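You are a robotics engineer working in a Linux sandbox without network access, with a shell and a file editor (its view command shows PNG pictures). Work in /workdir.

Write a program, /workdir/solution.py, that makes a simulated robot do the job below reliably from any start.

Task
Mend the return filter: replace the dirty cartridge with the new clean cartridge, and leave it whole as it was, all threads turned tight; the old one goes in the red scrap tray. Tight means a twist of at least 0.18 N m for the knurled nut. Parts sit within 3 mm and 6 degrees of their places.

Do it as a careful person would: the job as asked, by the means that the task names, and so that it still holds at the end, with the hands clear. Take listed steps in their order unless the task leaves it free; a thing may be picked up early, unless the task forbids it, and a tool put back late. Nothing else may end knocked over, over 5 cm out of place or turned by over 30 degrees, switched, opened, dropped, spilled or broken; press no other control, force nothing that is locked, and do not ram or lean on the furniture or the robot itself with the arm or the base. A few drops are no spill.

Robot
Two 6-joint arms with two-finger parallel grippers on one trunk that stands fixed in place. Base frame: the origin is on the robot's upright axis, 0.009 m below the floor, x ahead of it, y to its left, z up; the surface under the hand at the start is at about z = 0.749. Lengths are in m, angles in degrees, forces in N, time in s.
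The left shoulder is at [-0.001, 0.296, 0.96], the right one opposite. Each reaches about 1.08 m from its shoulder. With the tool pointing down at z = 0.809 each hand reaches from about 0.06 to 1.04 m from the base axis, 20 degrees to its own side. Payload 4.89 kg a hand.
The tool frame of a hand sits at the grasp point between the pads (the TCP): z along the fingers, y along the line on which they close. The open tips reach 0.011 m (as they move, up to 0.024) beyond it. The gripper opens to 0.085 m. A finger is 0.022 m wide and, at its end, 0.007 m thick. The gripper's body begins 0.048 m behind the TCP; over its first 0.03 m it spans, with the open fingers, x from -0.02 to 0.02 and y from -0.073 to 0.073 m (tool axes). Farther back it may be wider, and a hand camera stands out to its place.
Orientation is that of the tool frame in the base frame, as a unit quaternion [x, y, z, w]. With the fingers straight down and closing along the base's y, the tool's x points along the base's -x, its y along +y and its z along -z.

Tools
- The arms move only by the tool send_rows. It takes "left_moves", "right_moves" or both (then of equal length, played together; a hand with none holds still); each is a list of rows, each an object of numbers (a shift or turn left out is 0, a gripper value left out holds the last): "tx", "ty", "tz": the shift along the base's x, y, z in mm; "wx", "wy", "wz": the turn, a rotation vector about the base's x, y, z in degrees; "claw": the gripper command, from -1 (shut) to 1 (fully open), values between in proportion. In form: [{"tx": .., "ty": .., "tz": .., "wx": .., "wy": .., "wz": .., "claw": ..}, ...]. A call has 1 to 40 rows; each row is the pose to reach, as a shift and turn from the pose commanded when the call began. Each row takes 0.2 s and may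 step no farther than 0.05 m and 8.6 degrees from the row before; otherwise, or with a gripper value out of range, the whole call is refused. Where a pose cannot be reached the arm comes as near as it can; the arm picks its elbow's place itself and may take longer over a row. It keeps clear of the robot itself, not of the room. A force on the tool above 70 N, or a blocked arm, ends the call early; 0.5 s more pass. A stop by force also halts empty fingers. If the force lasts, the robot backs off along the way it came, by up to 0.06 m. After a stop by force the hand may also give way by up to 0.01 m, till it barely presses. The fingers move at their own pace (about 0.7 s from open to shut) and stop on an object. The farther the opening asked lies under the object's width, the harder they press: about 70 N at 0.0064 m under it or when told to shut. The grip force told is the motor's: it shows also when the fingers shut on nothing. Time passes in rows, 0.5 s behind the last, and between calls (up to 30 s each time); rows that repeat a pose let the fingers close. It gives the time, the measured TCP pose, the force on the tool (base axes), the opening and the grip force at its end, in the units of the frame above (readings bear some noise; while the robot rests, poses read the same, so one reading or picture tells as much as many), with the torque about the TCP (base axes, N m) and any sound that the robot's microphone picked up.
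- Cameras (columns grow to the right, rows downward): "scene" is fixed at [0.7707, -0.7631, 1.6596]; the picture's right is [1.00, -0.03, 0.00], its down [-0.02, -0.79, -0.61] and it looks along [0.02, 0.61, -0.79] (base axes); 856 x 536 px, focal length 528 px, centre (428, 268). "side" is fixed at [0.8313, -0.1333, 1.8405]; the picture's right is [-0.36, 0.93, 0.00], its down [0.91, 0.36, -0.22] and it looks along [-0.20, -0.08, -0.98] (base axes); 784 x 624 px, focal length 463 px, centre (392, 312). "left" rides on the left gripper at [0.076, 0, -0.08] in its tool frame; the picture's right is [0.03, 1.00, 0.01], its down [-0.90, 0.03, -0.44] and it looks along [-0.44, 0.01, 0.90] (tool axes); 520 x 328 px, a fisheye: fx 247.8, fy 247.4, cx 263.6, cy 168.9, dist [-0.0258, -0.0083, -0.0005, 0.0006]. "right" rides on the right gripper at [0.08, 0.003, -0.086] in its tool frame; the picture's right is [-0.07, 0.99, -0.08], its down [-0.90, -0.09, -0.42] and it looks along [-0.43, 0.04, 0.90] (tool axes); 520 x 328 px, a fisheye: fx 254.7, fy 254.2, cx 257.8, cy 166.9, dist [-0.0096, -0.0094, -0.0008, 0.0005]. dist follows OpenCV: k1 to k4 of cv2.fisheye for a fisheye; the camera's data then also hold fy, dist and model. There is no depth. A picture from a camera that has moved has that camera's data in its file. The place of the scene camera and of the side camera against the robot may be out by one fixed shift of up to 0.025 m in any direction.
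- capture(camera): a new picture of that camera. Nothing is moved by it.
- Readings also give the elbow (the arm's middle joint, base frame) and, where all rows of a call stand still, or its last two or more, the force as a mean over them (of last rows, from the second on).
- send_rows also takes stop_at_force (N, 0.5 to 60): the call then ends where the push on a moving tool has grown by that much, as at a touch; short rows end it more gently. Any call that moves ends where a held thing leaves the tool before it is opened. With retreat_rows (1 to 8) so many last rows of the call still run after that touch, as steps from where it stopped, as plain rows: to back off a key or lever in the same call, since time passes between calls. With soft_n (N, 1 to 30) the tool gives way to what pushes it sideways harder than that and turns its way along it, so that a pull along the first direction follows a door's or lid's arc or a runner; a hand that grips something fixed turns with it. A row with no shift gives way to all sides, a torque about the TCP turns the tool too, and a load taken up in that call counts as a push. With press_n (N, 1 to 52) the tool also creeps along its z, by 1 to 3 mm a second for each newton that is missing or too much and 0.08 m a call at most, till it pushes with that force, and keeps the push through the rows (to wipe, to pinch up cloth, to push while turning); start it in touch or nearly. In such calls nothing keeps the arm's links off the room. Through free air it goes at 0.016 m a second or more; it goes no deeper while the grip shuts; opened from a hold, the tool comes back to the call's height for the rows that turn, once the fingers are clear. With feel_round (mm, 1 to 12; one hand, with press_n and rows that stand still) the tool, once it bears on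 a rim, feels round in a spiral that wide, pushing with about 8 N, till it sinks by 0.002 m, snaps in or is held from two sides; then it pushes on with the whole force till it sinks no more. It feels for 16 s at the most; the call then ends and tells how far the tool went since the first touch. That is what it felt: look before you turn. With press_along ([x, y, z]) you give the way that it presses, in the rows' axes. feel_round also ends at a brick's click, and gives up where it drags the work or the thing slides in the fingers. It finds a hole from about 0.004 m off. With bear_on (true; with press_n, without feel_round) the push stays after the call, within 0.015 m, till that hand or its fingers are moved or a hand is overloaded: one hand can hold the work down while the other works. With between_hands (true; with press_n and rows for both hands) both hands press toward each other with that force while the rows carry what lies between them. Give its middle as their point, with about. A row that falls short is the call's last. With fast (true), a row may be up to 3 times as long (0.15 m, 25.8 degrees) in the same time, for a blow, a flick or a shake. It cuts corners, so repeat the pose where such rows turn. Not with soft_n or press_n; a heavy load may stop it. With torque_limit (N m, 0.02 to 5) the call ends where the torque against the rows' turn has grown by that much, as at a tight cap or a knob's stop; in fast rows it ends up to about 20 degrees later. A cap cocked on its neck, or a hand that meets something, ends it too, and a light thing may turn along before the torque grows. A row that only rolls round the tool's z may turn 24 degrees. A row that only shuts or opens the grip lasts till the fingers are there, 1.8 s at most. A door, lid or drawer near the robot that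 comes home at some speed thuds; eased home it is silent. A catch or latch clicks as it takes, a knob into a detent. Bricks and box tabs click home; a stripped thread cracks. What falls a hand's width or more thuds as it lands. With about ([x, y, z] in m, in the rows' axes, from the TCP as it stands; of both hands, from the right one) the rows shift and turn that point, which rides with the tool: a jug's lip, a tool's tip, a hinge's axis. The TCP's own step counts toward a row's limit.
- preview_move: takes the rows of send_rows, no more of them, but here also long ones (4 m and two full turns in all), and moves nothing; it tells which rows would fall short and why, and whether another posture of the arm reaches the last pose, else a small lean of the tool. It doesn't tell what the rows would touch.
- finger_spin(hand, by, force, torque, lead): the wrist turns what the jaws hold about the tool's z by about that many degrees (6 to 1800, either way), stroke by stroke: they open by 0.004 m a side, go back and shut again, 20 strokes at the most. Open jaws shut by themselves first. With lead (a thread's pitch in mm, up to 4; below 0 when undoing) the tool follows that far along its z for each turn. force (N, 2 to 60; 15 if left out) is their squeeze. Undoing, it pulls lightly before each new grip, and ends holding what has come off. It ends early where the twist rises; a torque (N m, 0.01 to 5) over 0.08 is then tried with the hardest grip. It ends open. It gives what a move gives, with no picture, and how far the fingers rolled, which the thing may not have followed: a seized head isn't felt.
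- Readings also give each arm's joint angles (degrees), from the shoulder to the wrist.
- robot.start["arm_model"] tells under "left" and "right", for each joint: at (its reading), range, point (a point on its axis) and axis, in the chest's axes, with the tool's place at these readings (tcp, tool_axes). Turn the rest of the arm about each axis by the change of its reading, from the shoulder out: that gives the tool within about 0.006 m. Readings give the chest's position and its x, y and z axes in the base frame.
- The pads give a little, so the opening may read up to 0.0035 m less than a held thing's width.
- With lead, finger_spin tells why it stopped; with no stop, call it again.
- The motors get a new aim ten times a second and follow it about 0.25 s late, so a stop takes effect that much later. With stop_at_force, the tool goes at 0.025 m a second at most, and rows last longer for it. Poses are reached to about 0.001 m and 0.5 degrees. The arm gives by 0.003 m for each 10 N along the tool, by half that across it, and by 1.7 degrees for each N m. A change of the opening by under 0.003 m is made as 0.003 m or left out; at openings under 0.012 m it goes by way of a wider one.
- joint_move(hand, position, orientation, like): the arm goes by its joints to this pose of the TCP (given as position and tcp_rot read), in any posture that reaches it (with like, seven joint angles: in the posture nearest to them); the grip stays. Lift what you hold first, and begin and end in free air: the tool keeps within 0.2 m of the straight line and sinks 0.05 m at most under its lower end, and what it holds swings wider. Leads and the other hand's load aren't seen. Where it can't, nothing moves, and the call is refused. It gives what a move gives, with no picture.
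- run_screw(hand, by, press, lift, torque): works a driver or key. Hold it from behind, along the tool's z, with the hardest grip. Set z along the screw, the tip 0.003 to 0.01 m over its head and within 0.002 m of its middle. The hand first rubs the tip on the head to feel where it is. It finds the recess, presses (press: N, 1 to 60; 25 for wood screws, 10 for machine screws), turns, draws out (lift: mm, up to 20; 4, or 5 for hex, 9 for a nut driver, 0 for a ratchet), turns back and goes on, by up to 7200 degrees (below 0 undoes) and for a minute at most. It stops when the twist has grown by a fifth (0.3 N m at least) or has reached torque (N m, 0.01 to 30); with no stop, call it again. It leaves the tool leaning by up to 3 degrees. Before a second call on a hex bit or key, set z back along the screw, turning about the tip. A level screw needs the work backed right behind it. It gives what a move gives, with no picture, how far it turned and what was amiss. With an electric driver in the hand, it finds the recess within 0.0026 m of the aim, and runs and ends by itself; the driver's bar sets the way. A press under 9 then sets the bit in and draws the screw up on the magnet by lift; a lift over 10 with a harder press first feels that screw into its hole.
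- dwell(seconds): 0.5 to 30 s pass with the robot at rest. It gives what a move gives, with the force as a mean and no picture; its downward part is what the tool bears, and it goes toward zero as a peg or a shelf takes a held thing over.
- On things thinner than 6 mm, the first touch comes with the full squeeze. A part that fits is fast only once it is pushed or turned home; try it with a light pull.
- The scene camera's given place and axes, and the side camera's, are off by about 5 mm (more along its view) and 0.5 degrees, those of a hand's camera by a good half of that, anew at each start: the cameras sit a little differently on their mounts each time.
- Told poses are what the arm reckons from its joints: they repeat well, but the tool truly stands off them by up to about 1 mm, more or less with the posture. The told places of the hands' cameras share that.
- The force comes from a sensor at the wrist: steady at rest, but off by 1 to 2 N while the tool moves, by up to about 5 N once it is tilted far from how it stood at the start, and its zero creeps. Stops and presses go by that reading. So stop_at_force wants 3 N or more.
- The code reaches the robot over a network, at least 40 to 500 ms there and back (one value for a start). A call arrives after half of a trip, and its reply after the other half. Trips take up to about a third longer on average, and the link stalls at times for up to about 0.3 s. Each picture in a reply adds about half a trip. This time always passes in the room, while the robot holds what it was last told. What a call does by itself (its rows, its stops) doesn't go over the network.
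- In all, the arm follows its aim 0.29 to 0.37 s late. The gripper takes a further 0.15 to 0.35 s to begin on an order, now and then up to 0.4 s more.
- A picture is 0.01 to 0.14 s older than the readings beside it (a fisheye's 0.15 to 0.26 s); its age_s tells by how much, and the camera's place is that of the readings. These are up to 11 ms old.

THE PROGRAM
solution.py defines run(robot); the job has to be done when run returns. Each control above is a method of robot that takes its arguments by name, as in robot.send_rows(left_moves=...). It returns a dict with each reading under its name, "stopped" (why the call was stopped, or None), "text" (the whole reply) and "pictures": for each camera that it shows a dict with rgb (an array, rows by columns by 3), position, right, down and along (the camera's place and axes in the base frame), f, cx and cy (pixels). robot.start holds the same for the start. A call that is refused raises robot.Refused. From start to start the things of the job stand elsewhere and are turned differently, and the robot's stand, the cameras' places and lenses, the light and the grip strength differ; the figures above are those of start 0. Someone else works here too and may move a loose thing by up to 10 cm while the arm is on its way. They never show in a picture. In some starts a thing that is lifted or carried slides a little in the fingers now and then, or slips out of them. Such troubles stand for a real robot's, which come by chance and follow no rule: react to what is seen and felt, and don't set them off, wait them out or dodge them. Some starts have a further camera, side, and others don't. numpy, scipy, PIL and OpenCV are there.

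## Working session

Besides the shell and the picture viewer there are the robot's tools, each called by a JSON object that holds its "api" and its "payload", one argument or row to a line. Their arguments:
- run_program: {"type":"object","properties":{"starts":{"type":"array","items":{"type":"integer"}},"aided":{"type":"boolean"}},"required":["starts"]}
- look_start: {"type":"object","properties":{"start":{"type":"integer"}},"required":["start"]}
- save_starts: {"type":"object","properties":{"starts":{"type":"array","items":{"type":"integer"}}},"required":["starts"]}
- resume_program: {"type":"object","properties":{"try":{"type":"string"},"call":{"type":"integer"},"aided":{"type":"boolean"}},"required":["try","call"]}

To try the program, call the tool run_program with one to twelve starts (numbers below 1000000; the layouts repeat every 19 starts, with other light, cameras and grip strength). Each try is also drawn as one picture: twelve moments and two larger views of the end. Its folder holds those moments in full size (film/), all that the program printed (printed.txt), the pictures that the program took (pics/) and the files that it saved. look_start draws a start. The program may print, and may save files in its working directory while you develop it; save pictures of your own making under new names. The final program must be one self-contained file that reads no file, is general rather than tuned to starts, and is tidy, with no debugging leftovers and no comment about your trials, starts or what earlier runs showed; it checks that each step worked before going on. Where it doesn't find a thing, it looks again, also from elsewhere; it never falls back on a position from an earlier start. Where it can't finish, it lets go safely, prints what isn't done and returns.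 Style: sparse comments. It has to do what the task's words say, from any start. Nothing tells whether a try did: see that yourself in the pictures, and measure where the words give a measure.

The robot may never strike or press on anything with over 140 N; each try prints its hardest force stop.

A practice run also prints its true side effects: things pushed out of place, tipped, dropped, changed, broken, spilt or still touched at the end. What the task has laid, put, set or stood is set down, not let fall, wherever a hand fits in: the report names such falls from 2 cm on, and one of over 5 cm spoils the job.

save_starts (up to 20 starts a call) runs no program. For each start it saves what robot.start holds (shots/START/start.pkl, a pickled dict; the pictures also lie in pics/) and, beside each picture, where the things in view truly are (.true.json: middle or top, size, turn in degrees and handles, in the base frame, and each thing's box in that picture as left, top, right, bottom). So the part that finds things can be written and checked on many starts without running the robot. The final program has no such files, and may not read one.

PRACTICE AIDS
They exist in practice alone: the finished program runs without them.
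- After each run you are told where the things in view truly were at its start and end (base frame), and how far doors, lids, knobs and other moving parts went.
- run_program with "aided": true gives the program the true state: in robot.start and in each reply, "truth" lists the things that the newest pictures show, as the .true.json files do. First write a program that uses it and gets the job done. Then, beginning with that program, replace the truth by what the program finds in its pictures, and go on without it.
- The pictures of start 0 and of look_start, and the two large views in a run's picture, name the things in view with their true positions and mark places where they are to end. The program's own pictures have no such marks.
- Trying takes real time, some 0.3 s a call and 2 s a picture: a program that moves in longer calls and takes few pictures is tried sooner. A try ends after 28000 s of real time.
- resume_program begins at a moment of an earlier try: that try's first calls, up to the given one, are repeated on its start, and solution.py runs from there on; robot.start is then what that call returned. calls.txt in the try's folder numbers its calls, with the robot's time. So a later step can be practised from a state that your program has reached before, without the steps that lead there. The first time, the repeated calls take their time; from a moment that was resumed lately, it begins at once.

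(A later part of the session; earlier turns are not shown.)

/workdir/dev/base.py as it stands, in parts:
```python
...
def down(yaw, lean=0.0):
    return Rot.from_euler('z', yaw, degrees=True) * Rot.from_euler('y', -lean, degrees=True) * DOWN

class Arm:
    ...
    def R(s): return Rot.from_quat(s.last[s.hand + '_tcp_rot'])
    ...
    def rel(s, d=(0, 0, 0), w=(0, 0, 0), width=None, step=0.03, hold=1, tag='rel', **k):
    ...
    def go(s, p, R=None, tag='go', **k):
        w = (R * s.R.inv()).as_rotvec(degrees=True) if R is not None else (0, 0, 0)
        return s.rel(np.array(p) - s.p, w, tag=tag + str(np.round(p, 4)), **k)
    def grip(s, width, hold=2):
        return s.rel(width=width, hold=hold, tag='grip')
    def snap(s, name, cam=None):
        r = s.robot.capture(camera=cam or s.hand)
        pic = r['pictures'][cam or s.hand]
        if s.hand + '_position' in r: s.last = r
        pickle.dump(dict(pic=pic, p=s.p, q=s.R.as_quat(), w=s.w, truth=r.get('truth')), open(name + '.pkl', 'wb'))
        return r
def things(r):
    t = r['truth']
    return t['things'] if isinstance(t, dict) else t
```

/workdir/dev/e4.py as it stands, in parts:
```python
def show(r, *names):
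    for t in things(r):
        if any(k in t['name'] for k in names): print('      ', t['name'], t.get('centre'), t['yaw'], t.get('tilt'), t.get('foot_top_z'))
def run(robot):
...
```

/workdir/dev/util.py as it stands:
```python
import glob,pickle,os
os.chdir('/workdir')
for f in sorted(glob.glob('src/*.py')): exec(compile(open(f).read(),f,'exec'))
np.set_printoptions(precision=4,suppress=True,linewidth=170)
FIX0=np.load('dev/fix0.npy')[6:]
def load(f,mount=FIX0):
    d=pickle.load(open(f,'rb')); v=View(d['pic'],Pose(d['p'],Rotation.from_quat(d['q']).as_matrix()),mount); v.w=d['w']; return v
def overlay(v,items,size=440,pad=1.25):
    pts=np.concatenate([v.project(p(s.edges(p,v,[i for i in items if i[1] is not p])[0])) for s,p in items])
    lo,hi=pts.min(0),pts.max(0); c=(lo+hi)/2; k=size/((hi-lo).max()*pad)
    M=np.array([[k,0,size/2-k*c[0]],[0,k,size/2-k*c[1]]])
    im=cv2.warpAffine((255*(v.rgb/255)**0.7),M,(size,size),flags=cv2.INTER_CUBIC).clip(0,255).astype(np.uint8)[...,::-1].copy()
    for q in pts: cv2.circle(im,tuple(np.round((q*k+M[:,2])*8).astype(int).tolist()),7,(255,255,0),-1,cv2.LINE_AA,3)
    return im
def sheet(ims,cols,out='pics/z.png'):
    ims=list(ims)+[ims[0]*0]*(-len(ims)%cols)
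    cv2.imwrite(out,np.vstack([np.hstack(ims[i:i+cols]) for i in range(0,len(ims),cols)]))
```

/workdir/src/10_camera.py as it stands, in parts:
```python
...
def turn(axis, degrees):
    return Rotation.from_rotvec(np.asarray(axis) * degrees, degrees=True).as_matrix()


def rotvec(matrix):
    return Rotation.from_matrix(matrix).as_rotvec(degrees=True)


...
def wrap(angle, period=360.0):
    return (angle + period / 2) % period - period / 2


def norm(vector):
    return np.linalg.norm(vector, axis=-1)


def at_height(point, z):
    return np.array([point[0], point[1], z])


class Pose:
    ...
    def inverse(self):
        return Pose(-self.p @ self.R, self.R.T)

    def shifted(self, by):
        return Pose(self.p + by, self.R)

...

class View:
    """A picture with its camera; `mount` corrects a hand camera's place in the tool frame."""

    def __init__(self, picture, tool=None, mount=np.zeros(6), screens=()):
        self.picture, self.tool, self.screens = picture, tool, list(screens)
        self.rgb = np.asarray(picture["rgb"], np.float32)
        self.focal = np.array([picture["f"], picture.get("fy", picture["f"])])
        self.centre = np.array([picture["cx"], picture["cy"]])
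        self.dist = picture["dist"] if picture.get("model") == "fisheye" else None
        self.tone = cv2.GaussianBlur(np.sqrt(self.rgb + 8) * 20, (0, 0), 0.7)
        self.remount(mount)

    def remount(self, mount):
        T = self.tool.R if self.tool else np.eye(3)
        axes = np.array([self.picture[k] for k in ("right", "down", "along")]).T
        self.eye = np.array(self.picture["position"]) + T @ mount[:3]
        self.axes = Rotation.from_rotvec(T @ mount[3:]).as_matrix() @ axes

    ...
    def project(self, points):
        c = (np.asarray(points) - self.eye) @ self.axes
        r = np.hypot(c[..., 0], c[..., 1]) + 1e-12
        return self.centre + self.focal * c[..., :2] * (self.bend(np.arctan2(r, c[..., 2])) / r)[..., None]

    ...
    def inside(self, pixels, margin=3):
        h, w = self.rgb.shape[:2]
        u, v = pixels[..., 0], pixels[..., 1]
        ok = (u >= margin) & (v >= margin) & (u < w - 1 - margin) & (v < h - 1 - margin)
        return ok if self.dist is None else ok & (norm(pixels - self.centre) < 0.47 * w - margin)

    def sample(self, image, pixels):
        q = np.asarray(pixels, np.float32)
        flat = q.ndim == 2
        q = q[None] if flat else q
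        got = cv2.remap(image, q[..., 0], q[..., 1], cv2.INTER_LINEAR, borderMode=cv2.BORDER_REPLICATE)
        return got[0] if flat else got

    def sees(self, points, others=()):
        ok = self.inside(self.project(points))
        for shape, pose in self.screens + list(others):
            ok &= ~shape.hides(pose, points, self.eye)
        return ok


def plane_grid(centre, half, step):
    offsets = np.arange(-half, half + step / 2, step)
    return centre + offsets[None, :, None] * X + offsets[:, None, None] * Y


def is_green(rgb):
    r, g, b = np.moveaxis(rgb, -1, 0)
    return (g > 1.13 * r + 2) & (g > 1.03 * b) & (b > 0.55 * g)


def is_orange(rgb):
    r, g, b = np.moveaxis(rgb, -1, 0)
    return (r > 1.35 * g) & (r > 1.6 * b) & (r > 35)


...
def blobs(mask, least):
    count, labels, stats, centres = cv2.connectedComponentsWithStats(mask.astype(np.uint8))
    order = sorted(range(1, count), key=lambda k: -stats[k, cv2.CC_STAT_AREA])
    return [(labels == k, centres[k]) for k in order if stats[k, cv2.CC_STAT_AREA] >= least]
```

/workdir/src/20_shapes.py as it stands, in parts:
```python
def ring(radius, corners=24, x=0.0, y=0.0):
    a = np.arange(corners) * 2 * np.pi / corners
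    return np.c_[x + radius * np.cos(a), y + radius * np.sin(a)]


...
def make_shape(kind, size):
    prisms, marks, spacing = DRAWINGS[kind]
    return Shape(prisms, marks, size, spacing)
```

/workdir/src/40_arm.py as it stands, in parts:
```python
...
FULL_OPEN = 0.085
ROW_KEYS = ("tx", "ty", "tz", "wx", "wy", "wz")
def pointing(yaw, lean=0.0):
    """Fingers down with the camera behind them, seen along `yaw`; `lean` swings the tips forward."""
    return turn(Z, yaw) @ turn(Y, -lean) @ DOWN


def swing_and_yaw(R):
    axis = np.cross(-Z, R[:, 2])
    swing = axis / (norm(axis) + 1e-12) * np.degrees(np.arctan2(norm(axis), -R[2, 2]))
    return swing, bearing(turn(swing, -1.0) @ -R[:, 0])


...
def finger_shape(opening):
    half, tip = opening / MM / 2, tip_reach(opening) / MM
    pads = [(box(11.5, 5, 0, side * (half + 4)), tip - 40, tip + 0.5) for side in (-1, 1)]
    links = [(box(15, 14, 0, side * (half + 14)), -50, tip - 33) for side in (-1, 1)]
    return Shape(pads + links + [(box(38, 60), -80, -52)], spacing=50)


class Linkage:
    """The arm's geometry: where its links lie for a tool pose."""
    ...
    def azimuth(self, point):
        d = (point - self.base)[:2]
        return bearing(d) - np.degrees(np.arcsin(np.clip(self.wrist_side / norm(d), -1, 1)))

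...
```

```bash
cd /workdir; cat > dev/k2.py <<'EOF'
from util import *
import json
out={}
for i in sorted(map(int,os.listdir('shots'))):
    seen={}
    for f in glob.glob(f'shots/{i}/pics/*.true.json'):
        for t in json.load(open(f))['things']:
            t.pop('box',None); seen[json.dumps(t)]=t
    T={t['name']:t for t in seen.values()}
    B=Pose(T['filter cover']['centre'],turn(Z,T['red scrap tray']['yaw']))
    if i>19: print(i,i%19,T['filter cover']['centre'],T['filter cover']['size'][0],T['filter cover']['yaw'],len(glob.glob(f'shots/{i}/pics/*.png')),end=' | ')
    for t in seen.values():
        if not any(k in t['name'] for k in('cartr','filter','nut','tray')): out.setdefault(t['name'],[]).append((i,*B.inverse()(t['centre'])[:2].round(2).tolist()))
print()
for k,v in out.items(): print(k,v)
EOF
cd dev; python3 k2.py
```

```text
20 1 [0.748, -0.228, 0.842] 0.155 -40.0 4 | 21 2 [0.747, -0.171, 0.841] 0.156 -43.0 4 | 22 3 [0.754, -0.18, 0.84] 0.149 -42.0 4 | 23 4 [0.702, 0.063, 0.835] 0.157 4.0 4 | 24 5 [0.762, -0.134, 0.83] 0.155 -42.0 4 | 25 6 [0.737, -0.178, 0.841] 0.16 -38.0 4 | 26 7 [0.769, -0.153, 0.832] 0.151 -39.0 4 | 27 8 [0.72, -0.248, 0.837] 0.153 -50.0 4 | 28 9 [0.76, -0.133, 0.842] 0.157 -45.0 4 | 29 10 [0.766, -0.201, 0.839] 0.148 -42.0 4 | 30 11 [0.717, -0.209, 0.842] 0.158 3.0 4 | 31 12 [0.714, -0.256, 0.833] 0.158 -51.0 4 | 32 13 [0.749, -0.202, 0.828] 0.149 -49.0 4 | 33 14 [0.719, -0.236, 0.842] 0.15 -47.0 4 | 34 15 [0.756, -0.14, 0.84] 0.152 -42.0 4 | 35 16 [0.729, -0.163, 0.833] 0.151 -45.0 4 | 36 17 [0.758, -0.172, 0.838] 0.158 -45.0 4 | 37 18 [0.787, -0.145, 0.832] 0.153 -46.0 4 | 42 4 [0.701, 0.063, 0.835] 0.157 4.0 4 | 49 11 [0.717, -0.209, 0.842] 0.158 3.0 4 | 
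gear pump [(0, 0.02, -0.22), (19, 0.02, -0.22), (26, -0.36, 0.37)]
water jug [(1, 0.11, -0.24), (20, 0.11, -0.24), (30, 0.02, -0.21)]
motor oil bottle [(3, -0.34, 0.38), (10, -0.03, -0.25), (10, -0.38, 0.4), (14, -0.33, 0.36), (16, 0.43, -0.23), (24, -0.3, 0.37), (25, 0.01, -0.23), (29, 0.38, -0.25), (33, 0.15, -0.25), (33, -0.33, 0.36), (34, 0.47, -0.22), (35, 0.09, -0.24), (42, 0.1, -0.25)]
soap dispenser [(4, -0.17, 0.36), (14, 0.08, -0.23), (16, -0.34, 0.35), (22, 0.4, -0.22), (23, -0.17, 0.36), (29, -0.33, 0.33), (32, 0.03, -0.23), (35, -0.34, 0.35)]
spray can [(7, -0.04, -0.21), (11, -0.26, -0.23), (34, -0.02, -0.23), (49, -0.26, -0.23)]
degreaser spray bottle [(7, -0.38, 0.36), (10, 0.21, -0.25), (12, -0.3, 0.39), (14, 0.34, -0.24), (20, -0.24, 0.38), (22, -0.38, 0.38), (26, 0.23, -0.25), (28, 0.1, -0.24), (33, 0.34, -0.24)]
leaflet [(11, 0.08, 0.37), (49, 0.08, 0.37)]
two-way radio [(12, 0.22, -0.26), (16, 0.04, -0.21), (24, 0.11, -0.21), (31, 0.17, -0.26)]
```

```bash
cd /workdir
cat > dev/e5.py <<'EOF'
def run(robot):
    a = Arm(robot, 'right')
    take = a.take
    def quiet(r, tag=''):
        a.last = r; return r
    a.take = quiet
    a.rel([0, 0, 0.06])
    p0, y0 = a.p, a.yaw; cum = np.zeros(3)
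    def st(d, **k):
        nonlocal cum
        cum = cum + d; a.rel(np.array(d) / 1000, **k); print(d, 'err', np.round((a.p - p0) * 1000 - cum, 1), round(a.yaw - y0, 2))
    for d in [(0,0,0),(0,.3,0),(0,.3,0),(0,.3,0),(0,-.3,0),(0,-.3,0),(0,-.3,0),(0,-.3,0),(.3,0,0),(.3,0,0),(.3,0,0),(-.3,0,0),(-.3,0,0),(-.3,0,0),
              (0,20,0),(0,-20,0),(20,0,0),(-20,0,0),(0,0,20),(0,0,-20),(0,0,-5),(0,0,-5),(0,0,10),(0,0,0)]: st(d)
    a.take = take
    a.go([0.696, -0.14, 0.852]); 
    a.take(robot.finger_spin(hand='right', by=-200, force=15, lead=-1.25), 'spin open45')
    a.grip(0); a.take(robot.finger_spin(hand='right', by=200, force=15, lead=1.25), 'spin shut')
    a.grip(0.0245); a.take(robot.finger_spin(hand='right', by=-100, force=15, lead=-1.25), 'spin light')
    a.grip(0.038)
    for tq in (0.25, 0.35, 0.5, 0.8, 1.2):
        a.take(robot.finger_spin(hand='right', by=900, force=15, lead=1.25, torque=tq), f'spin {tq}')
        print([(t['centre'], t['yaw']) for t in things(a.snap('t')) if t['name'] in ('knurled nut', 'filter bowl')])
EOF
cat dev/base.py dev/e5.py > solution.py
```

```text
(no output)
```

{"api": "resume_program", "payload": {
  "try": "002_start0",
  "call": 15,
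  "aided": true
}}

```text
start 0: the program ran to its end; ended at 266 s after 42 calls; force stops 0; side effects: rf bowl was pushed out of place; the hand isn't clear of rf cover; picture: runs/008_start0/film.png
truly, at the start (base frame, m): clean cartridge middle [0.913, -0.3, 0.791], turned -47.0 degrees; filter cover middle [0.74, -0.188, 0.85], turned -47.0 degrees; knurled nut middle [0.696, -0.14, 0.835], turned 72.0 degrees; knurled nut middle [0.784, -0.235, 0.834], turned 86.0 degrees; red scrap tray top [0.993, -0.431, 0.761], turned -47.0 degrees; water jug middle [0.593, -0.327, 0.804], turned 155.0 degrees
truly, at the end (base frame, m): clean cartridge middle [0.913, -0.3, 0.791], turned -47.0 degrees; filter cover middle [0.628, -0.142, 0.85], turned 170.0 degrees; knurled nut middle [0.692, -0.152, 0.834], turned 109.0 degrees; knurled nut middle [0.565, -0.13, 0.834], turned -57.0 degrees; red scrap tray top [0.993, -0.431, 0.761], turned -47.0 degrees; filter bowl middle [0.628, -0.141, 0.796], turned 170.0 degrees; water jug middle [0.593, -0.327, 0.804], turned 155.0 degrees; return filter board middle [0.915, -0.244, 0.753], turned -47.0 degrees; red scrap tray middle [0.993, -0.431, 0.773], turned -47.0 degrees; leaflet middle [1.106, -0.027, 0.882], turned -46.0 degrees
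 p=[0.6964, -0.1405, 0.8531] yaw=153.2 F=[0.3, 0.2, 0.0] M=[-0.04, 0.09, 0.01] w=0.0253 g=69.8 q7=-140.6 stop=None
[spin shut] t=75.0 p=[0.6958, -0.14, 0.8525] yaw=-46.8 F=[0.6, 0.2, 0.1] M=[-0.04, 0.09, 0.0] w=0.0376 g=0.1 q7=59.5 stop=None
     ['fingers rolled: 200.0', 'strokes: 2']
[grip] t=76.7 p=[0.6957, -0.14, 0.8525] yaw=-46.8 F=[0.1, -0.1, -0.3] M=[-0.04, 0.08, 0.0] w=0.0253 g=1.1 q7=59.5 stop=None
[spin light] t=84.9 p=[0.6954, -0.1403, 0.8529] yaw=53.4 F=[0.8, 0.9, -0.6] M=[-0.14, 0.12, -0.01] w=0.038 g=0.1 q7=-40.9 stop=None
     ['fingers rolled: -100.0', 'strokes: 2']
[grip] t=86.2 p=[0.6954, -0.1402, 0.8529] yaw=53.4 F=[0.7, 0.8, -0.4] M=[-0.13, 0.11, -0.01] w=0.038 g=0.1 q7=-40.9 stop=None
[spin 0.25] t=135.9 p=[0.6961, -0.1404, 0.8529] yaw=10.6 F=[0.4, 0.3, 0.1] M=[-0.05, 0.06, -0.01] w=0.0372 g=0.0 q7=2.1 stop=the twist at the wrist ro
     ['fingers rolled: 574.0', 'strokes: 6', 'stopped: the twist at the wrist rose to the torque asked for']
[([0.696, -0.141, 0.834], -50.0), ([0.784, -0.235, 0.834], 86.0), ([0.74, -0.188, 0.796], -47.0)]
[spin 0.35] t=148.7 p=[0.6956, -0.141, 0.8524] yaw=7.3 F=[0.5, 0.4, -0.1] M=[-0.05, 0.08, -0.01] w=0.038 g=0.2 q7=5.3 stop=the twist at the wrist ro
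     ['fingers rolled: 1.0', 'strokes: 2', 'stopped: the twist at the wrist rose to the torque asked for']
[([0.695, -0.141, 0.834], -54.0), ([0.784, -0.235, 0.834], 86.0), ([0.74, -0.188, 0.796], -47.0)]
[spin 0.5] t=162.2 p=[0.6949, -0.1415, 0.8522] yaw=-4.5 F=[0.9, 0.4, 0.1] M=[-0.05, 0.15, -0.01] w=0.038 g=0.0 q7=17.0 stop=the twist at the wrist ro
     ['fingers rolled: 1.0', 'strokes: 2', 'stopped: the twist at the wrist rose to the torque asked for']
[([0.695, -0.142, 0.834], -66.0), ([0.784, -0.235, 0.834], 87.0), ([0.739, -0.188, 0.796], -46.0)]
[spin 0.8] t=176.3 p=[0.6944, -0.142, 0.8521] yaw=-24.1 F=[0.3, 0.6, 0.0] M=[-0.08, 0.05, -0.01] w=0.038 g=0.1 q7=36.6 stop=the twist at the wrist ro
     ['fingers rolled: 15.0', 'strokes: 2', 'stopped: the twist at the wrist rose to the torque asked for']
[([0.694, -0.142, 0.834], -87.0), ([0.784, -0.235, 0.834], 87.0), ([0.739, -0.188, 0.796], -46.0)]
[spin 1.2] t=265.3 p=[0.6933, -0.1534, 0.859] yaw=29.3 F=[0.2, 0.6, -0.2] M=[-0.09, 0.03, -0.01] w=0.0851 g=0.1 q7=-17.6 stop=the twist at the wrist ro
     ['fingers rolled: 126.0', 'strokes: 6', 'stopped: the twist at the wrist rose to the torque asked for']
[([0.692, -0.152, 0.834], 109.0), ([0.565, -0.13, 0.834], -57.0), ([0.628, -0.141, 0.796], 170.0)]
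```

```bash
cd /workdir; R=runs/$(ls runs | tail -1); head -27 $R/printed.txt | cut -c1-170
```

```text
(0, 0, 0) err [ 0.  -0.1 -0.2] 0.0
(0, 0.3, 0) err [ 0.  -0.3 -0.2] 0.0
(0, 0.3, 0) err [ 0.  -0.6 -0.2] 0.0
(0, 0.3, 0) err [ 0.  -0.9 -0.2] 0.0
(0, -0.3, 0) err [ 0.  -0.6 -0.2] 0.0
(0, -0.3, 0) err [ 0.  -0.3 -0.2] 0.0
(0, -0.3, 0) err [ 0.   0.  -0.2] 0.0
(0, -0.3, 0) err [ 1.1 -0.9 -0.3] 0.0
(0.3, 0, 0) err [ 0.8 -0.9 -0.2] 0.0
(0.3, 0, 0) err [ 0.5 -0.9 -0.2] 0.0
(0.3, 0, 0) err [ 0.2 -0.9 -0.2] 0.0
(-0.3, 0, 0) err [ 0.5 -0.9 -0.2] 0.0
(-0.3, 0, 0) err [ 0.8 -0.9 -0.2] 0.0
(-0.3, 0, 0) err [ 1.1 -0.9 -0.2] 0.0
(0, 20, 0) err [ 0.6 -0.6  0.1] -0.0
(0, -20, 0) err [ 0.8 -0.2 -0.1] -0.0
(20, 0, 0) err [ 0.3 -0.5 -0.3] 0.0
(-20, 0, 0) err [ 0.5 -1.   0.1] -0.0
(0, 0, 20) err [ 0.5 -0.5 -0.2] -0.0
(0, 0, -20) err [ 0.7 -1.1 -0.3] 0.0
(0, 0, -5) err [ 0.8 -0.8 -0.3] 0.0
(0, 0, -5) err [ 0.8 -0.7 -0. ] 0.0
(0, 0, 10) err [ 0.7 -0.7 -0.2] 0.0
(0, 0, 0) err [ 0.7 -0.7 -0.2] 0.0
[go[ 0.696 -0.14   0.852]] t=52.1 p=[0.6964, -0.1396, 0.8519] yaw=-46.9 F=[-0.5, 0.5, 0.7] M=[-0.08, -0.06, 0.0] w=0.0452 g=0.1 q7=59.6 stop=None
[spin open45] t=64.1 p=[0.6964, -0.1406, 0.853] yaw=153.2 F=[0.4, 0.0, -0.1] M=[0.0, 0.06, 0.0] w=0.0376 g=0.0 q7=-140.6 stop=None
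     ['fingers rolled: -200.0', 'strokes: 2']
```

```bash
cd /workdir
cat > dev/e6.py <<'EOF'
def run(robot):
    a = Arm(robot, 'right')
    def quiet(r, tag=''):
        a.last = r; return r
    a.take = quiet
    U = np.array([np.cos(np.radians(-47.1)), np.sin(np.radians(-47.1)), 0]); S = np.array([0.7402, -0.188, 0]) - 0.0645 * U
    a.go(S + [0, 0, 0.885], width=0.038)
    for dy in (90, 70, 50):
        a.go(S + [0, 0, 0.875]); a.go(S + [0, 0, 0.875], down(-47 + dy))
        for z in (0.861, 0.858, 0.855, 0.851):
            a.go(S + [0, 0, z]); r = a.rel(U * 0.008, step=0.001, stop_at_force=3)
            print(dy, z, np.round((a.p - S) @ U * 1000, 1), a.F, bool(r['stopped']))
            a.go(S + [0, 0, z])
EOF
cat dev/base.py dev/e6.py > solution.py
```

```text
(no output)
```

{"api": "resume_program", "payload": {
  "try": "002_start0",
  "call": 15
}}

```text
start 0: the program ran to its end; ended at 85 s after 43 calls; force stops 0; side effects: the hand isn't clear of rf old; picture: runs/009_start0/film.png
truly, at the start (base frame, m): clean cartridge middle [0.913, -0.3, 0.791], turned -47.0 degrees; filter cover middle [0.74, -0.188, 0.85], turned -47.0 degrees; knurled nut middle [0.696, -0.14, 0.835], turned 72.0 degrees; knurled nut middle [0.784, -0.235, 0.834], turned 86.0 degrees; red scrap tray top [0.993, -0.431, 0.761], turned -47.0 degrees; water jug middle [0.593, -0.327, 0.804], turned 155.0 degrees
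truly, at the end (base frame, m): clean cartridge middle [0.913, -0.3, 0.791], turned -47.0 degrees; filter cover middle [0.741, -0.188, 0.85], turned -47.0 degrees; knurled nut middle [0.696, -0.14, 0.835], turned 72.0 degrees; knurled nut middle [0.784, -0.235, 0.834], turned 86.0 degrees; red scrap tray top [0.993, -0.431, 0.761], turned -47.0 degrees; filter bowl middle [0.74, -0.188, 0.796], turned -47.0 degrees; water jug middle [0.593, -0.327, 0.804], turned 155.0 degrees; return filter board middle [0.915, -0.244, 0.753], turned -47.0 degrees; leaflet middle [1.106, -0.027, 0.882], turned -46.0 degrees; red scrap tray middle [0.993, -0.431, 0.773], turned -47.0 degrees
90 0.861 4.1 [-1.4  0.6 -0.1] True
90 0.858 3.1 [0.4 0.8 0. ] True
90 0.855 1.3 [-0.6  0.5  0.9] True
90 0.851 0.9 [-0.8  0.5  0.1] True
70 0.861 4.1 [-0.1  1.1 -1. ] True
70 0.858 4.1 [-0.4  1.6 -0.2] True
70 0.855 3.2 [-1.   0.7  0.4] True
70 0.851 2.4 [0.3 0.9 0.2] True
50 0.861 7.9 [0.3 1.1 0.1] False
50 0.858 7.8 [-0.7  1.8  0.1] False
50 0.855 7.8 [ 0.6  0.4 -0.8] False
50 0.851 8.0 [-0.3  0.4  0. ] False
```

```bash
cd /workdir
cat >> src/40_arm.py <<'EOF'

    def way(self, start, goal, shares):
        """Poses on the straight way, turning round the side that the wrist allows."""
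        (swing0, yaw0), (swing1, yaw1) = swing_and_yaw(start.R), swing_and_yaw(goal.R)
        ahead0, ahead1 = (self.azimuth(t.p - self.hand * t.R[:, 2]) for t in (start, goal))
        yaw0, yaw1 = ahead0 + wrap(yaw0 - ahead0), ahead1 + wrap(yaw1 - ahead1)
        length, angle = norm(goal.p - start.p), abs(yaw1 - yaw0) + norm(swing1 - swing0)
        return [Pose(start.p + f * (goal.p - start.p),
                     turn(swing0 + f * (swing1 - swing0), 1.0) @ pointing(yaw0 + f * (yaw1 - yaw0)))
                for f in shares(length, angle)]


def eased(length, angle):
    count = int(np.ceil(max(length / 0.03, angle / 8.0, 0.5))) + 2
    steps = np.minimum(np.minimum(np.arange(1, count + 1), np.arange(count, 0, -1)), 3)
    return np.cumsum(steps) / steps.sum()


class Arm:
    def __init__(self, robot, hand):
        self.robot, self.hand = robot, hand
        self.reading = robot.start
        self.linkage = Linkage(robot.start, hand)
        self.mount = np.zeros(6)

    @property
    def tool(self):
        return Pose(self.reading[self.hand + "_position"],
                    Rotation.from_quat(self.reading[self.hand + "_tcp_rot"]).as_matrix())

    @property
    def opening(self):
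        return self.reading[self.hand + "_gripper_width"]

    def send(self, rows, **options):
        self.reading = self.robot.send_rows(**{self.hand + "_moves": rows}, **options)
        return self.reading["stopped"]

    @staticmethod
    def row(shift=np.zeros(3), spin=np.zeros(3), opening=None):
        row = dict(zip(ROW_KEYS, map(float, np.r_[shift / MM, spin])))
        if opening is not None:
            row["claw"] = float(np.clip(2 * opening / FULL_OPEN - 1, -1, 1))
        return row

    def move(self, *goals, opening=None):
        """Runs through the goals on straight lines; gives the reason if it was stopped."""
        origin, poses = self.tool, []
        for start, goal in zip((origin,) + goals, goals):
            poses += self.linkage.way(start, goal, eased)
        while poses:
            rows = []
            while poses and len(rows) < 40 and norm(rotvec(poses[0].R @ origin.R.T)) < 170:
                last = poses.pop(0)
                rows.append(self.row(last.p - origin.p, rotvec(last.R @ origin.R.T), opening))
            origin = last
            if self.send(rows):
                break
        return self.reading["stopped"]

    def settle(self, goal, tolerance=0.45 * MM):
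        """Corrects by small hops, since the joints ignore the tiniest steps."""
        for _ in range(5):
            error, twist = goal.p - self.tool.p, rotvec(goal.R @ self.tool.R.T)
            if norm(error[:2]) < tolerance and abs(error[2]) < 2 * tolerance and norm(twist) < 0.35:
                return
            if norm(error) > 0.01 or norm(twist) > 3:
                stopped = self.move(goal)
            else:
                gain = 0.7 if norm(error) < 1.5 * MM else 1.0
                stopped = self.send([self.row(gain * error + Z * hop * MM, 0.7 * twist) for hop in (4, 4, 0, 0)])
            if stopped:
                return
            tolerance += 0.07 * MM

    def feel(self, shift, force=5.0, step=2.5 * MM):
        """Moves slowly until it meets something; tells whether it was stopped."""
        count = int(np.clip(np.ceil(norm(shift) / step), 1, 39))
        rows = [self.row(shift * (k + 1) / count) for k in range(count)]
        return bool(self.send(rows + rows[-1:], stop_at_force=force))

    def grip(self, opening):
        self.send([self.row(opening=opening)] * 3)

    def spin(self, **options):
        self.reading = self.robot.finger_spin(hand=self.hand, **options)
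        return self.reading["stopped"] or ""

    def look(self):
        picture = self.robot.capture(camera=self.hand)["pictures"][self.hand]
        return View(picture, self.tool, self.mount, [(finger_shape(self.opening), self.tool)])
EOF
cat > src/35_find.py <<'EOF'


def board_mask(view, z):
    """The grid of a level plane, its colours, and which of its cells lie within the green board."""
    grid = plane_grid(np.array([0.85, 0.0, z]), 0.9, 4 * MM)
    pixels = view.project(grid)
    rgb = view.sample(cv2.GaussianBlur(view.rgb, (0, 0), 1.0), pixels) * view.inside(pixels)[..., None]
    green = cv2.morphologyEx(is_green(rgb).astype(np.uint8), cv2.MORPH_OPEN, np.ones((3, 3)))
    best, most = np.zeros(green.shape, bool), 0
    for blob, _ in blobs(green, 1500)[:4]:
        outline = cv2.convexHull(cv2.findNonZero(blob.astype(np.uint8)))
        filled = cv2.fillConvexPoly(np.zeros_like(green), outline, 1) > 0
        merit = min((is_orange(rgb) & filled).sum(), 500) * (blob.sum() / filled.sum()) ** 2
        if merit > most:
            best, most = filled, merit
    return grid, rgb, best


def spot_housing(view, z):
    """Roughly where an orange thing stands on a dark plate on the board, or None."""
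    grid, rgb, board = board_mask(view, z + 0.06)
    if not board.any():
        return None
    dark = (rgb.max(2) < 0.75 * np.median(rgb[board][:, 1])) & rgb.any(2) & ~is_green(rgb) & ~is_orange(rgb)
    best, most = None, 40
    for blob, _ in blobs(is_orange(rgb), 150):
        centre = grid[blob].mean(0)
        plate = (dark & board & (norm(grid - centre) < 0.11)).sum()
        if board[blob].mean() > 0.5 and plate / blob.sum() > 0.12 and plate > most:
            best, most = at_height(centre, z), plate
    return best


def bolt_response(view, centre, half):
    grid = plane_grid(centre, half, MM)
    pixels = view.project(grid)
    light = cv2.GaussianBlur(np.sqrt(view.sample(view.rgb.min(2), pixels) + 8), (0, 0), 1.2)
    collar = cv2.circle(np.zeros((17, 17), np.uint8), (8, 8), 8, 1)
    return np.clip(light - cv2.dilate(light, collar), 0, 3) * view.inside(pixels)


def match_bolts(view, guess, size, spread):
    """The housing's pose, up to half a turn, at which its bolt pattern meets the most bright spots."""
    half = round(spread + 0.1, 3)
    response = bolt_response(view, guess + Z * BOLT_TOP * MM * size, half)
    response = cv2.GaussianBlur(cv2.dilate(response, np.ones((7, 7))), (0, 0), 2)
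    middle, span = len(response) // 2, int(spread / MM)
    best, most = None, 0
    for factor in (0.94, 1.0, 1.06):
        for yaw in range(-90, 90, 2):
            corners = np.round(Pose([0, 0, 0], turn(Z, yaw))(BOLTS * size * factor) / MM).astype(int) + middle
            total = sum(response[y - span:y + span + 1, x - span:x + span + 1] for x, y, _ in corners)
            if total.max() > most:
                y, x = np.unravel_index(total.argmax(), total.shape)
                best, most = Pose(guess + np.array([x - span, y - span, 0]) * MM, turn(Z, yaw)), total.max()
    return best


def bolt_pixels(view, bolts, others, slack):
    """The index and exact pixel of each bolt head that shows whole within `slack` of where it is expected."""
    found = []
    for index, bolt in enumerate(bolts):
        if not view.sees(bolt + np.c_[ring(6.5 * MM, 8), np.zeros(8)], others).all():
            continue
        step = 0.25 * MM
        grid = plane_grid(bolt, slack + 8 * MM, step)
        pixels = view.project(grid)
        light = view.sample(view.rgb.mean(2), pixels)
        response = cv2.resize(bolt_response(view, bolt, slack + 8 * MM), light.shape) * (norm(grid - bolt) < slack)
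        if response.max() < 1:
            continue
        distance = norm(grid - grid[response > 0.8 * response.max()].mean(0))
        high, low = np.median(light[distance < 2.5 * MM]), np.median(light[np.abs(distance - 8 * MM) < MM])
        weight = np.clip((light - low) / max(high - low, 1) * 2.5 - 0.75, 0, 1) * (distance < 7.5 * MM)
        if 35 < weight.sum() * (step / MM) ** 2 < 110:
            found.append((index, (pixels * weight[..., None]).sum((0, 1)) / weight.sum()))
    return found


def calibrate(views, housing, felt_z=None):
    """Solves for the housing's pose and size and the camera's mount from the bolt heads in the views."""
    def unpack(x):
        return Pose(x[:3] * MM, turn(Z, x[3])), x[4] / 100, x[5:] * MM

    def misfit(x, seen):
        pose, size, mount = unpack(x)
        errors = [x[5:8] / 10, x[8:] / 18, [(x[4] - 98) / 15], [0 if felt_z is None else x[2] - felt_z / MM]]
        for view, found in zip(views, seen):
            view.remount(mount)
            errors += [view.project(pose(BOLTS[index] * size)) - pixel for index, pixel in found]
        return np.concatenate(errors)

    x = np.r_[housing.p / MM, housing.yaw, 98, np.zeros(6)]
    for slack in (12 * MM, 5 * MM):
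        pose, size, _ = unpack(x)
        body = [(make_shape("housing", size), pose), (make_shape("cover", size), pose.shifted(Z * FLANGE_TOP * MM))]
        body += [(make_shape("nut", size), Pose(pose(np.array([side * STUD_X, 0, 69]) * MM * size)))
                 for side in (-1, 1)]
        seen = [bolt_pixels(view, pose(BOLTS * size), body, slack) for view in views]
        x = least_squares(misfit, x, args=(seen,), loss="cauchy" if slack < 0.01 else "soft_l1", f_scale=0.5).x
    errors = misfit(x, seen)[8:].reshape(-1, 2)
    return (*unpack(x), int((norm(errors) < 1).sum()))
EOF
cat > dev/t1.py <<'EOF'
from util import *
import json
for i in sorted(map(int,os.listdir('shots'))):
    st=pickle.load(open(f'shots/{i}/start.pkl','rb'))
    T={t['name']:t for t in json.load(open(f'shots/{i}/pics/000_scene.true.json'))['things']}
    o=[]
    for c in('scene','side','left','right'):
        p=spot_housing(View(st['pictures'][c]),0.75)
        o.append(None if p is None else int(norm((p-T['filter cover']['centre'])[:2])*1000))
    print(i,o,end='; ')
EOF
cd dev; time python3 t1.py
```

```text
0 [17, 8, 13, 9]; 1 [9, 8, None, 4]; 2 [19, 11, None, 2]; 3 [29, 5, None, 2]; 4 [14, 13, 28, 9]; 5 [18, 0, None, None]; 6 [0, 6, 13, 18]; 7 [6, None, None, 280]; 8 [6, 11, None, 312]; 9 [16, 8, None, 20]; 10 [11, 10, 3, 19]; 11 [11, 1, 5, 2]; 12 [9, 5, 11, None]; 13 [5, 7, None, 18]; 14 [14, 5, 3, 6]; 15 [10, 9, 8, 24]; 16 [8, 10, 4, 11]; 17 [6, 6, 31, 29]; 18 [14, 5, None, None]; 19 [19, 11, 14, None]; 20 [None, None, 8, 5]; 21 [20, 9, 2, 53]; 22 [23, 11, 15, 4]; 23 [12, 5, 22, 301]; 24 [8, 4, None, 21]; 25 [16, 6, 50, 20]; 26 [20, 6, None, 33]; 27 [7, 7, 8, 9]; 28 [16, 6, None, 8]; 29 [24, 5, 2, 1]; 30 [31, 4, 0, 2]; 31 [10, 11, None, 5]; 32 [15, 7, 10, None]; 33 [None, 7, 6, 4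]; 34 [0, 14, None, 2]; 35 [13, 2, None, 25]; 36 [15, 2, 41, None]; 37 [28, 15, 12, 50]; 42 [12, 444, 7, 12]; 49 [15, 3, 326, 3]; 
real	0m9.776s
user	0m9.036s
sys	0m1.164s
```

```bash
cd /workdir; cat > dev/t2.py <<'EOF'
from util import *
import json
D={}
for i in sorted(map(int,os.listdir('shots'))):
    st=pickle.load(open(f'shots/{i}/start.pkl','rb'))
    T={t['name']:t for t in json.load(open(f'shots/{i}/pics/000_scene.true.json'))['things'][::-1]}
    B=Pose(at_height(T['filter cover']['centre'],T['clean cartridge']['foot_top_z'][0]),turn(Z,T['red scrap tray']['yaw']))
    for c in('scene','side','left','right'):
        v=View(st['pictures'][c]); b=cv2.GaussianBlur(v.rgb,(0,0),1)
        g=None
        for n,P in dict(green=[[u,.17,0] for u in np.arange(-.2,.3,.02)],table=[[u,-.12,0] for u in np.arange(-.3,.3,.02)],orange=[[0,0,.11],[.01,0,.11],[0,.01,.11]],plate=[[u,w,.01] for u in(-.05,.05) for w in(-.045,.045,-.04,.04)],tray=[[.35,.02,.01]]).items():
            if n in('orange','plate','tray') and c in('left','right'): continue
            q=v.project(B(np.array(P))); q=q[v.inside(q)]
            if c in('left','right'): q=q[q[:,1]<200]
            if len(q)<len(P)/2: continue
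            m=np.median(v.sample(b,q),0)
            if n=='green': g=m[1]
            D.setdefault(n,[]).append((m[1]/m[0],m[1]/m[2],m.max(),m.max()/(g or np.nan),i,['scene','side','left','right'].index(c)))
for n,a in D.items():
    a=np.array(a); print(n,len(a)); print(np.nanpercentile(a[:,:4],[0,3,50,97,100],axis=0).T.round(2))
    print(a[np.isin(a[:,4],(20,33))&(a[:,5]<1)].round(2))
EOF
cd dev; time python3 t2.py
```

```text
green 88
[[  1.07   1.15   1.26   1.41   1.45]
 [  1.04   1.07   1.22   1.32   1.38]
 [ 92.02 111.65 135.18 180.26 212.3 ]
 [  1.     1.     1.     1.     1.  ]]
[[  1.14   1.11 100.73   1.    20.     0.  ]
 [  1.14   1.17 154.99   1.    33.     0.  ]]
table 153
[[  0.86   0.93   1.02   1.12   1.17]
 [  0.88   0.96   1.04   1.14   1.21]
 [115.   123.13 173.55 240.44 254.47]
 [  0.87   0.91   1.16   1.36   1.41]]
[[  0.93   0.98 118.07   1.17  20.     0.  ]
 [  0.94   1.   213.49   1.38  33.     0.  ]]
orange 80
[[  0.33   0.43   0.54   0.63   0.64]
 [  1.21   1.31   1.65   2.88   7.24]
 [101.85 122.62 197.71 251.58 254.19]
 [  0.8    0.98   1.38   1.87   2.01]]
[[  0.43   2.48 119.1    1.18  20.     0.  ]
 [  0.53   1.29 240.01   1.55  33.     0.  ]]
plate 80
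[[  0.51   0.65   0.94   1.11   1.13]
 [  0.91   0.94   1.06   1.47   1.59]
 [ 46.92  48.01  71.86 128.29 189.82]
 [  0.37   0.42   0.52   0.97   1.29]]
[[ 0.68  1.14 48.94  0.49 20.    0.  ]
 [ 0.51  1.06 87.13  0.56 33.    0.  ]]
tray 80
[[  0.24   0.28   0.38   0.51   0.55]
 [  0.73   0.88   1.08   1.54   1.74]
 [157.35 183.09 225.73 254.53 254.9 ]
 [  1.34   1.42   1.64   1.9    2.  ]]
[[  0.28   1.42 185.52   1.84  20.     0.  ]
 [  0.28   0.9  254.35   1.64  33.     0.  ]]
real	0m1.030s
user	0m1.013s
sys	0m0.173s
```

```bash
cd /workdir; python3 - <<'EOF'
s=open('src/10_camera.py').read()
s=s.replace('''class View:
''','''def white_balance(picture):
    """Channel gains that make the picture's prevailing colour, that of bench and floor, grey."""
    rgb = cv2.blur(np.asarray(picture["rgb"], np.float32), (4, 4))[::4, ::4].reshape(-1, 3)
    rgb = rgb[(rgb.min(1) > 30) & (rgb.max(1) < 250)]
    tint = np.log(rgb / rgb[:, 1:2])
    grey = np.median(tint, 0)
    for _ in range(3):
        grey = np.average(tint, 0, rgb.min(1) ** 2 * np.exp(-(norm(tint - grey) / 0.13) ** 2))
    return np.exp(-grey)


class View:
''')
s=s.replace("def __init__(self, picture, tool=None, mount=np.zeros(6), screens=()):","def __init__(self, picture, gains=None, tool=None, mount=np.zeros(6), screens=()):")
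s=s.replace('''self.rgb = np.asarray(picture["rgb"], np.float32)
        self.focal''','''self.rgb = (picture["rgb"] * (white_balance(picture) if gains is None else gains)).astype(np.float32)
        self.focal''')
s=s.replace("(g > 1.13 * r + 2) & (g > 1.03 * b) & (b > 0.55 * g)","(g > 1.07 * r + 2) & (g * g > 1.2 * r * b) & (g > b) & (b > 0.6 * g)")
open('src/10_camera.py','w').write(s)
s=open('src/40_arm.py').read()
s=s.replace("        self.mount = np.zeros(6)\n","        self.mount = np.zeros(6)\n        self.gains = white_balance(robot.start[\"pictures\"][hand])\n").replace("View(picture, self.tool,","View(picture, self.gains, self.tool,")
open('src/40_arm.py','w').write(s)
s=open('dev/util.py').read()
s=s.replace("v=View(d['pic'],Pose","v=View(d['pic'],np.ones(3),Pose")
open('dev/util.py','w').write(s)
EOF
cd dev; sed -i '$d' t2.py; python3 t2.py | head -15; python3 t1.py
```

```text
green 88
[[  1.19   1.2    1.25   1.3    1.32]
 [  1.08   1.1    1.14   1.19   1.2 ]
 [ 92.02 111.65 135.18 180.26 212.3 ]
 [  1.     1.     1.     1.     1.  ]]
table 153
[[  0.92   1.     1.01   1.03   1.04]
 [  0.94   0.98   0.99   1.     1.01]
 [112.02 124.23 170.64 241.8  270.97]
 [  0.88   0.92   1.14   1.33   1.36]]
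orange 80
[[  0.33   0.44   0.53   0.61   0.65]
 [  1.13   1.25   1.6    2.57   6.83]
 [102.32 124.64 197.98 244.38 257.63]
 [  0.81   0.93   1.43   1.76   1.79]]
0 [18, 8, 13, 9]; 1 [9, 8, None, 4]; 2 [20, 11, 14, 2]; 3 [29, 5, 4, 2]; 4 [14, 13, 23, 292]; 5 [18, 0, None, 25]; 6 [0, 5, 12, 18]; 7 [7, 2, 16, 278]; 8 [6, 11, 25, 14]; 9 [16, 8, None, 19]; 10 [11, 10, 2, 21]; 11 [11, 1, 5, 1]; 12 [9, 5, 10, 4]; 13 [5, 7, 10, 19]; 14 [14, 5, 3, 7]; 15 [10, 9, 8, 21]; 16 [8, 10, 4, 9]; 17 [6, 6, 22, 29]; 18 [14, 5, None, 16]; 19 [19, 11, 14, 5]; 20 [6, 3, 10, 6]; 21 [20, 9, 2, 53]; 22 [23, 11, 15, 5]; 23 [13, 5, 20, 301]; 24 [8, 4, None, 21]; 25 [16, 7, 51, 19]; 26 [20, 6, 7, 293]; 27 [7, 7, 6, 9]; 28 [17, 6, 14, 7]; 29 [23, 5, 2, 1]; 30 [30, 5, 0, 294]; 31 [10, 12, None, 4]; 32 [16, 7, 10, 15]; 33 [27, 7, 6, 4]; 34 [0, 14, 251, 2]; 35 [13, 2, 5, 24]; 36 [15, 2, 39, 4]; 37 [28, 15, 10, 49]; 42 [12, 3, 7, 12]; 49 [15, 3, 326, 299]; 
```

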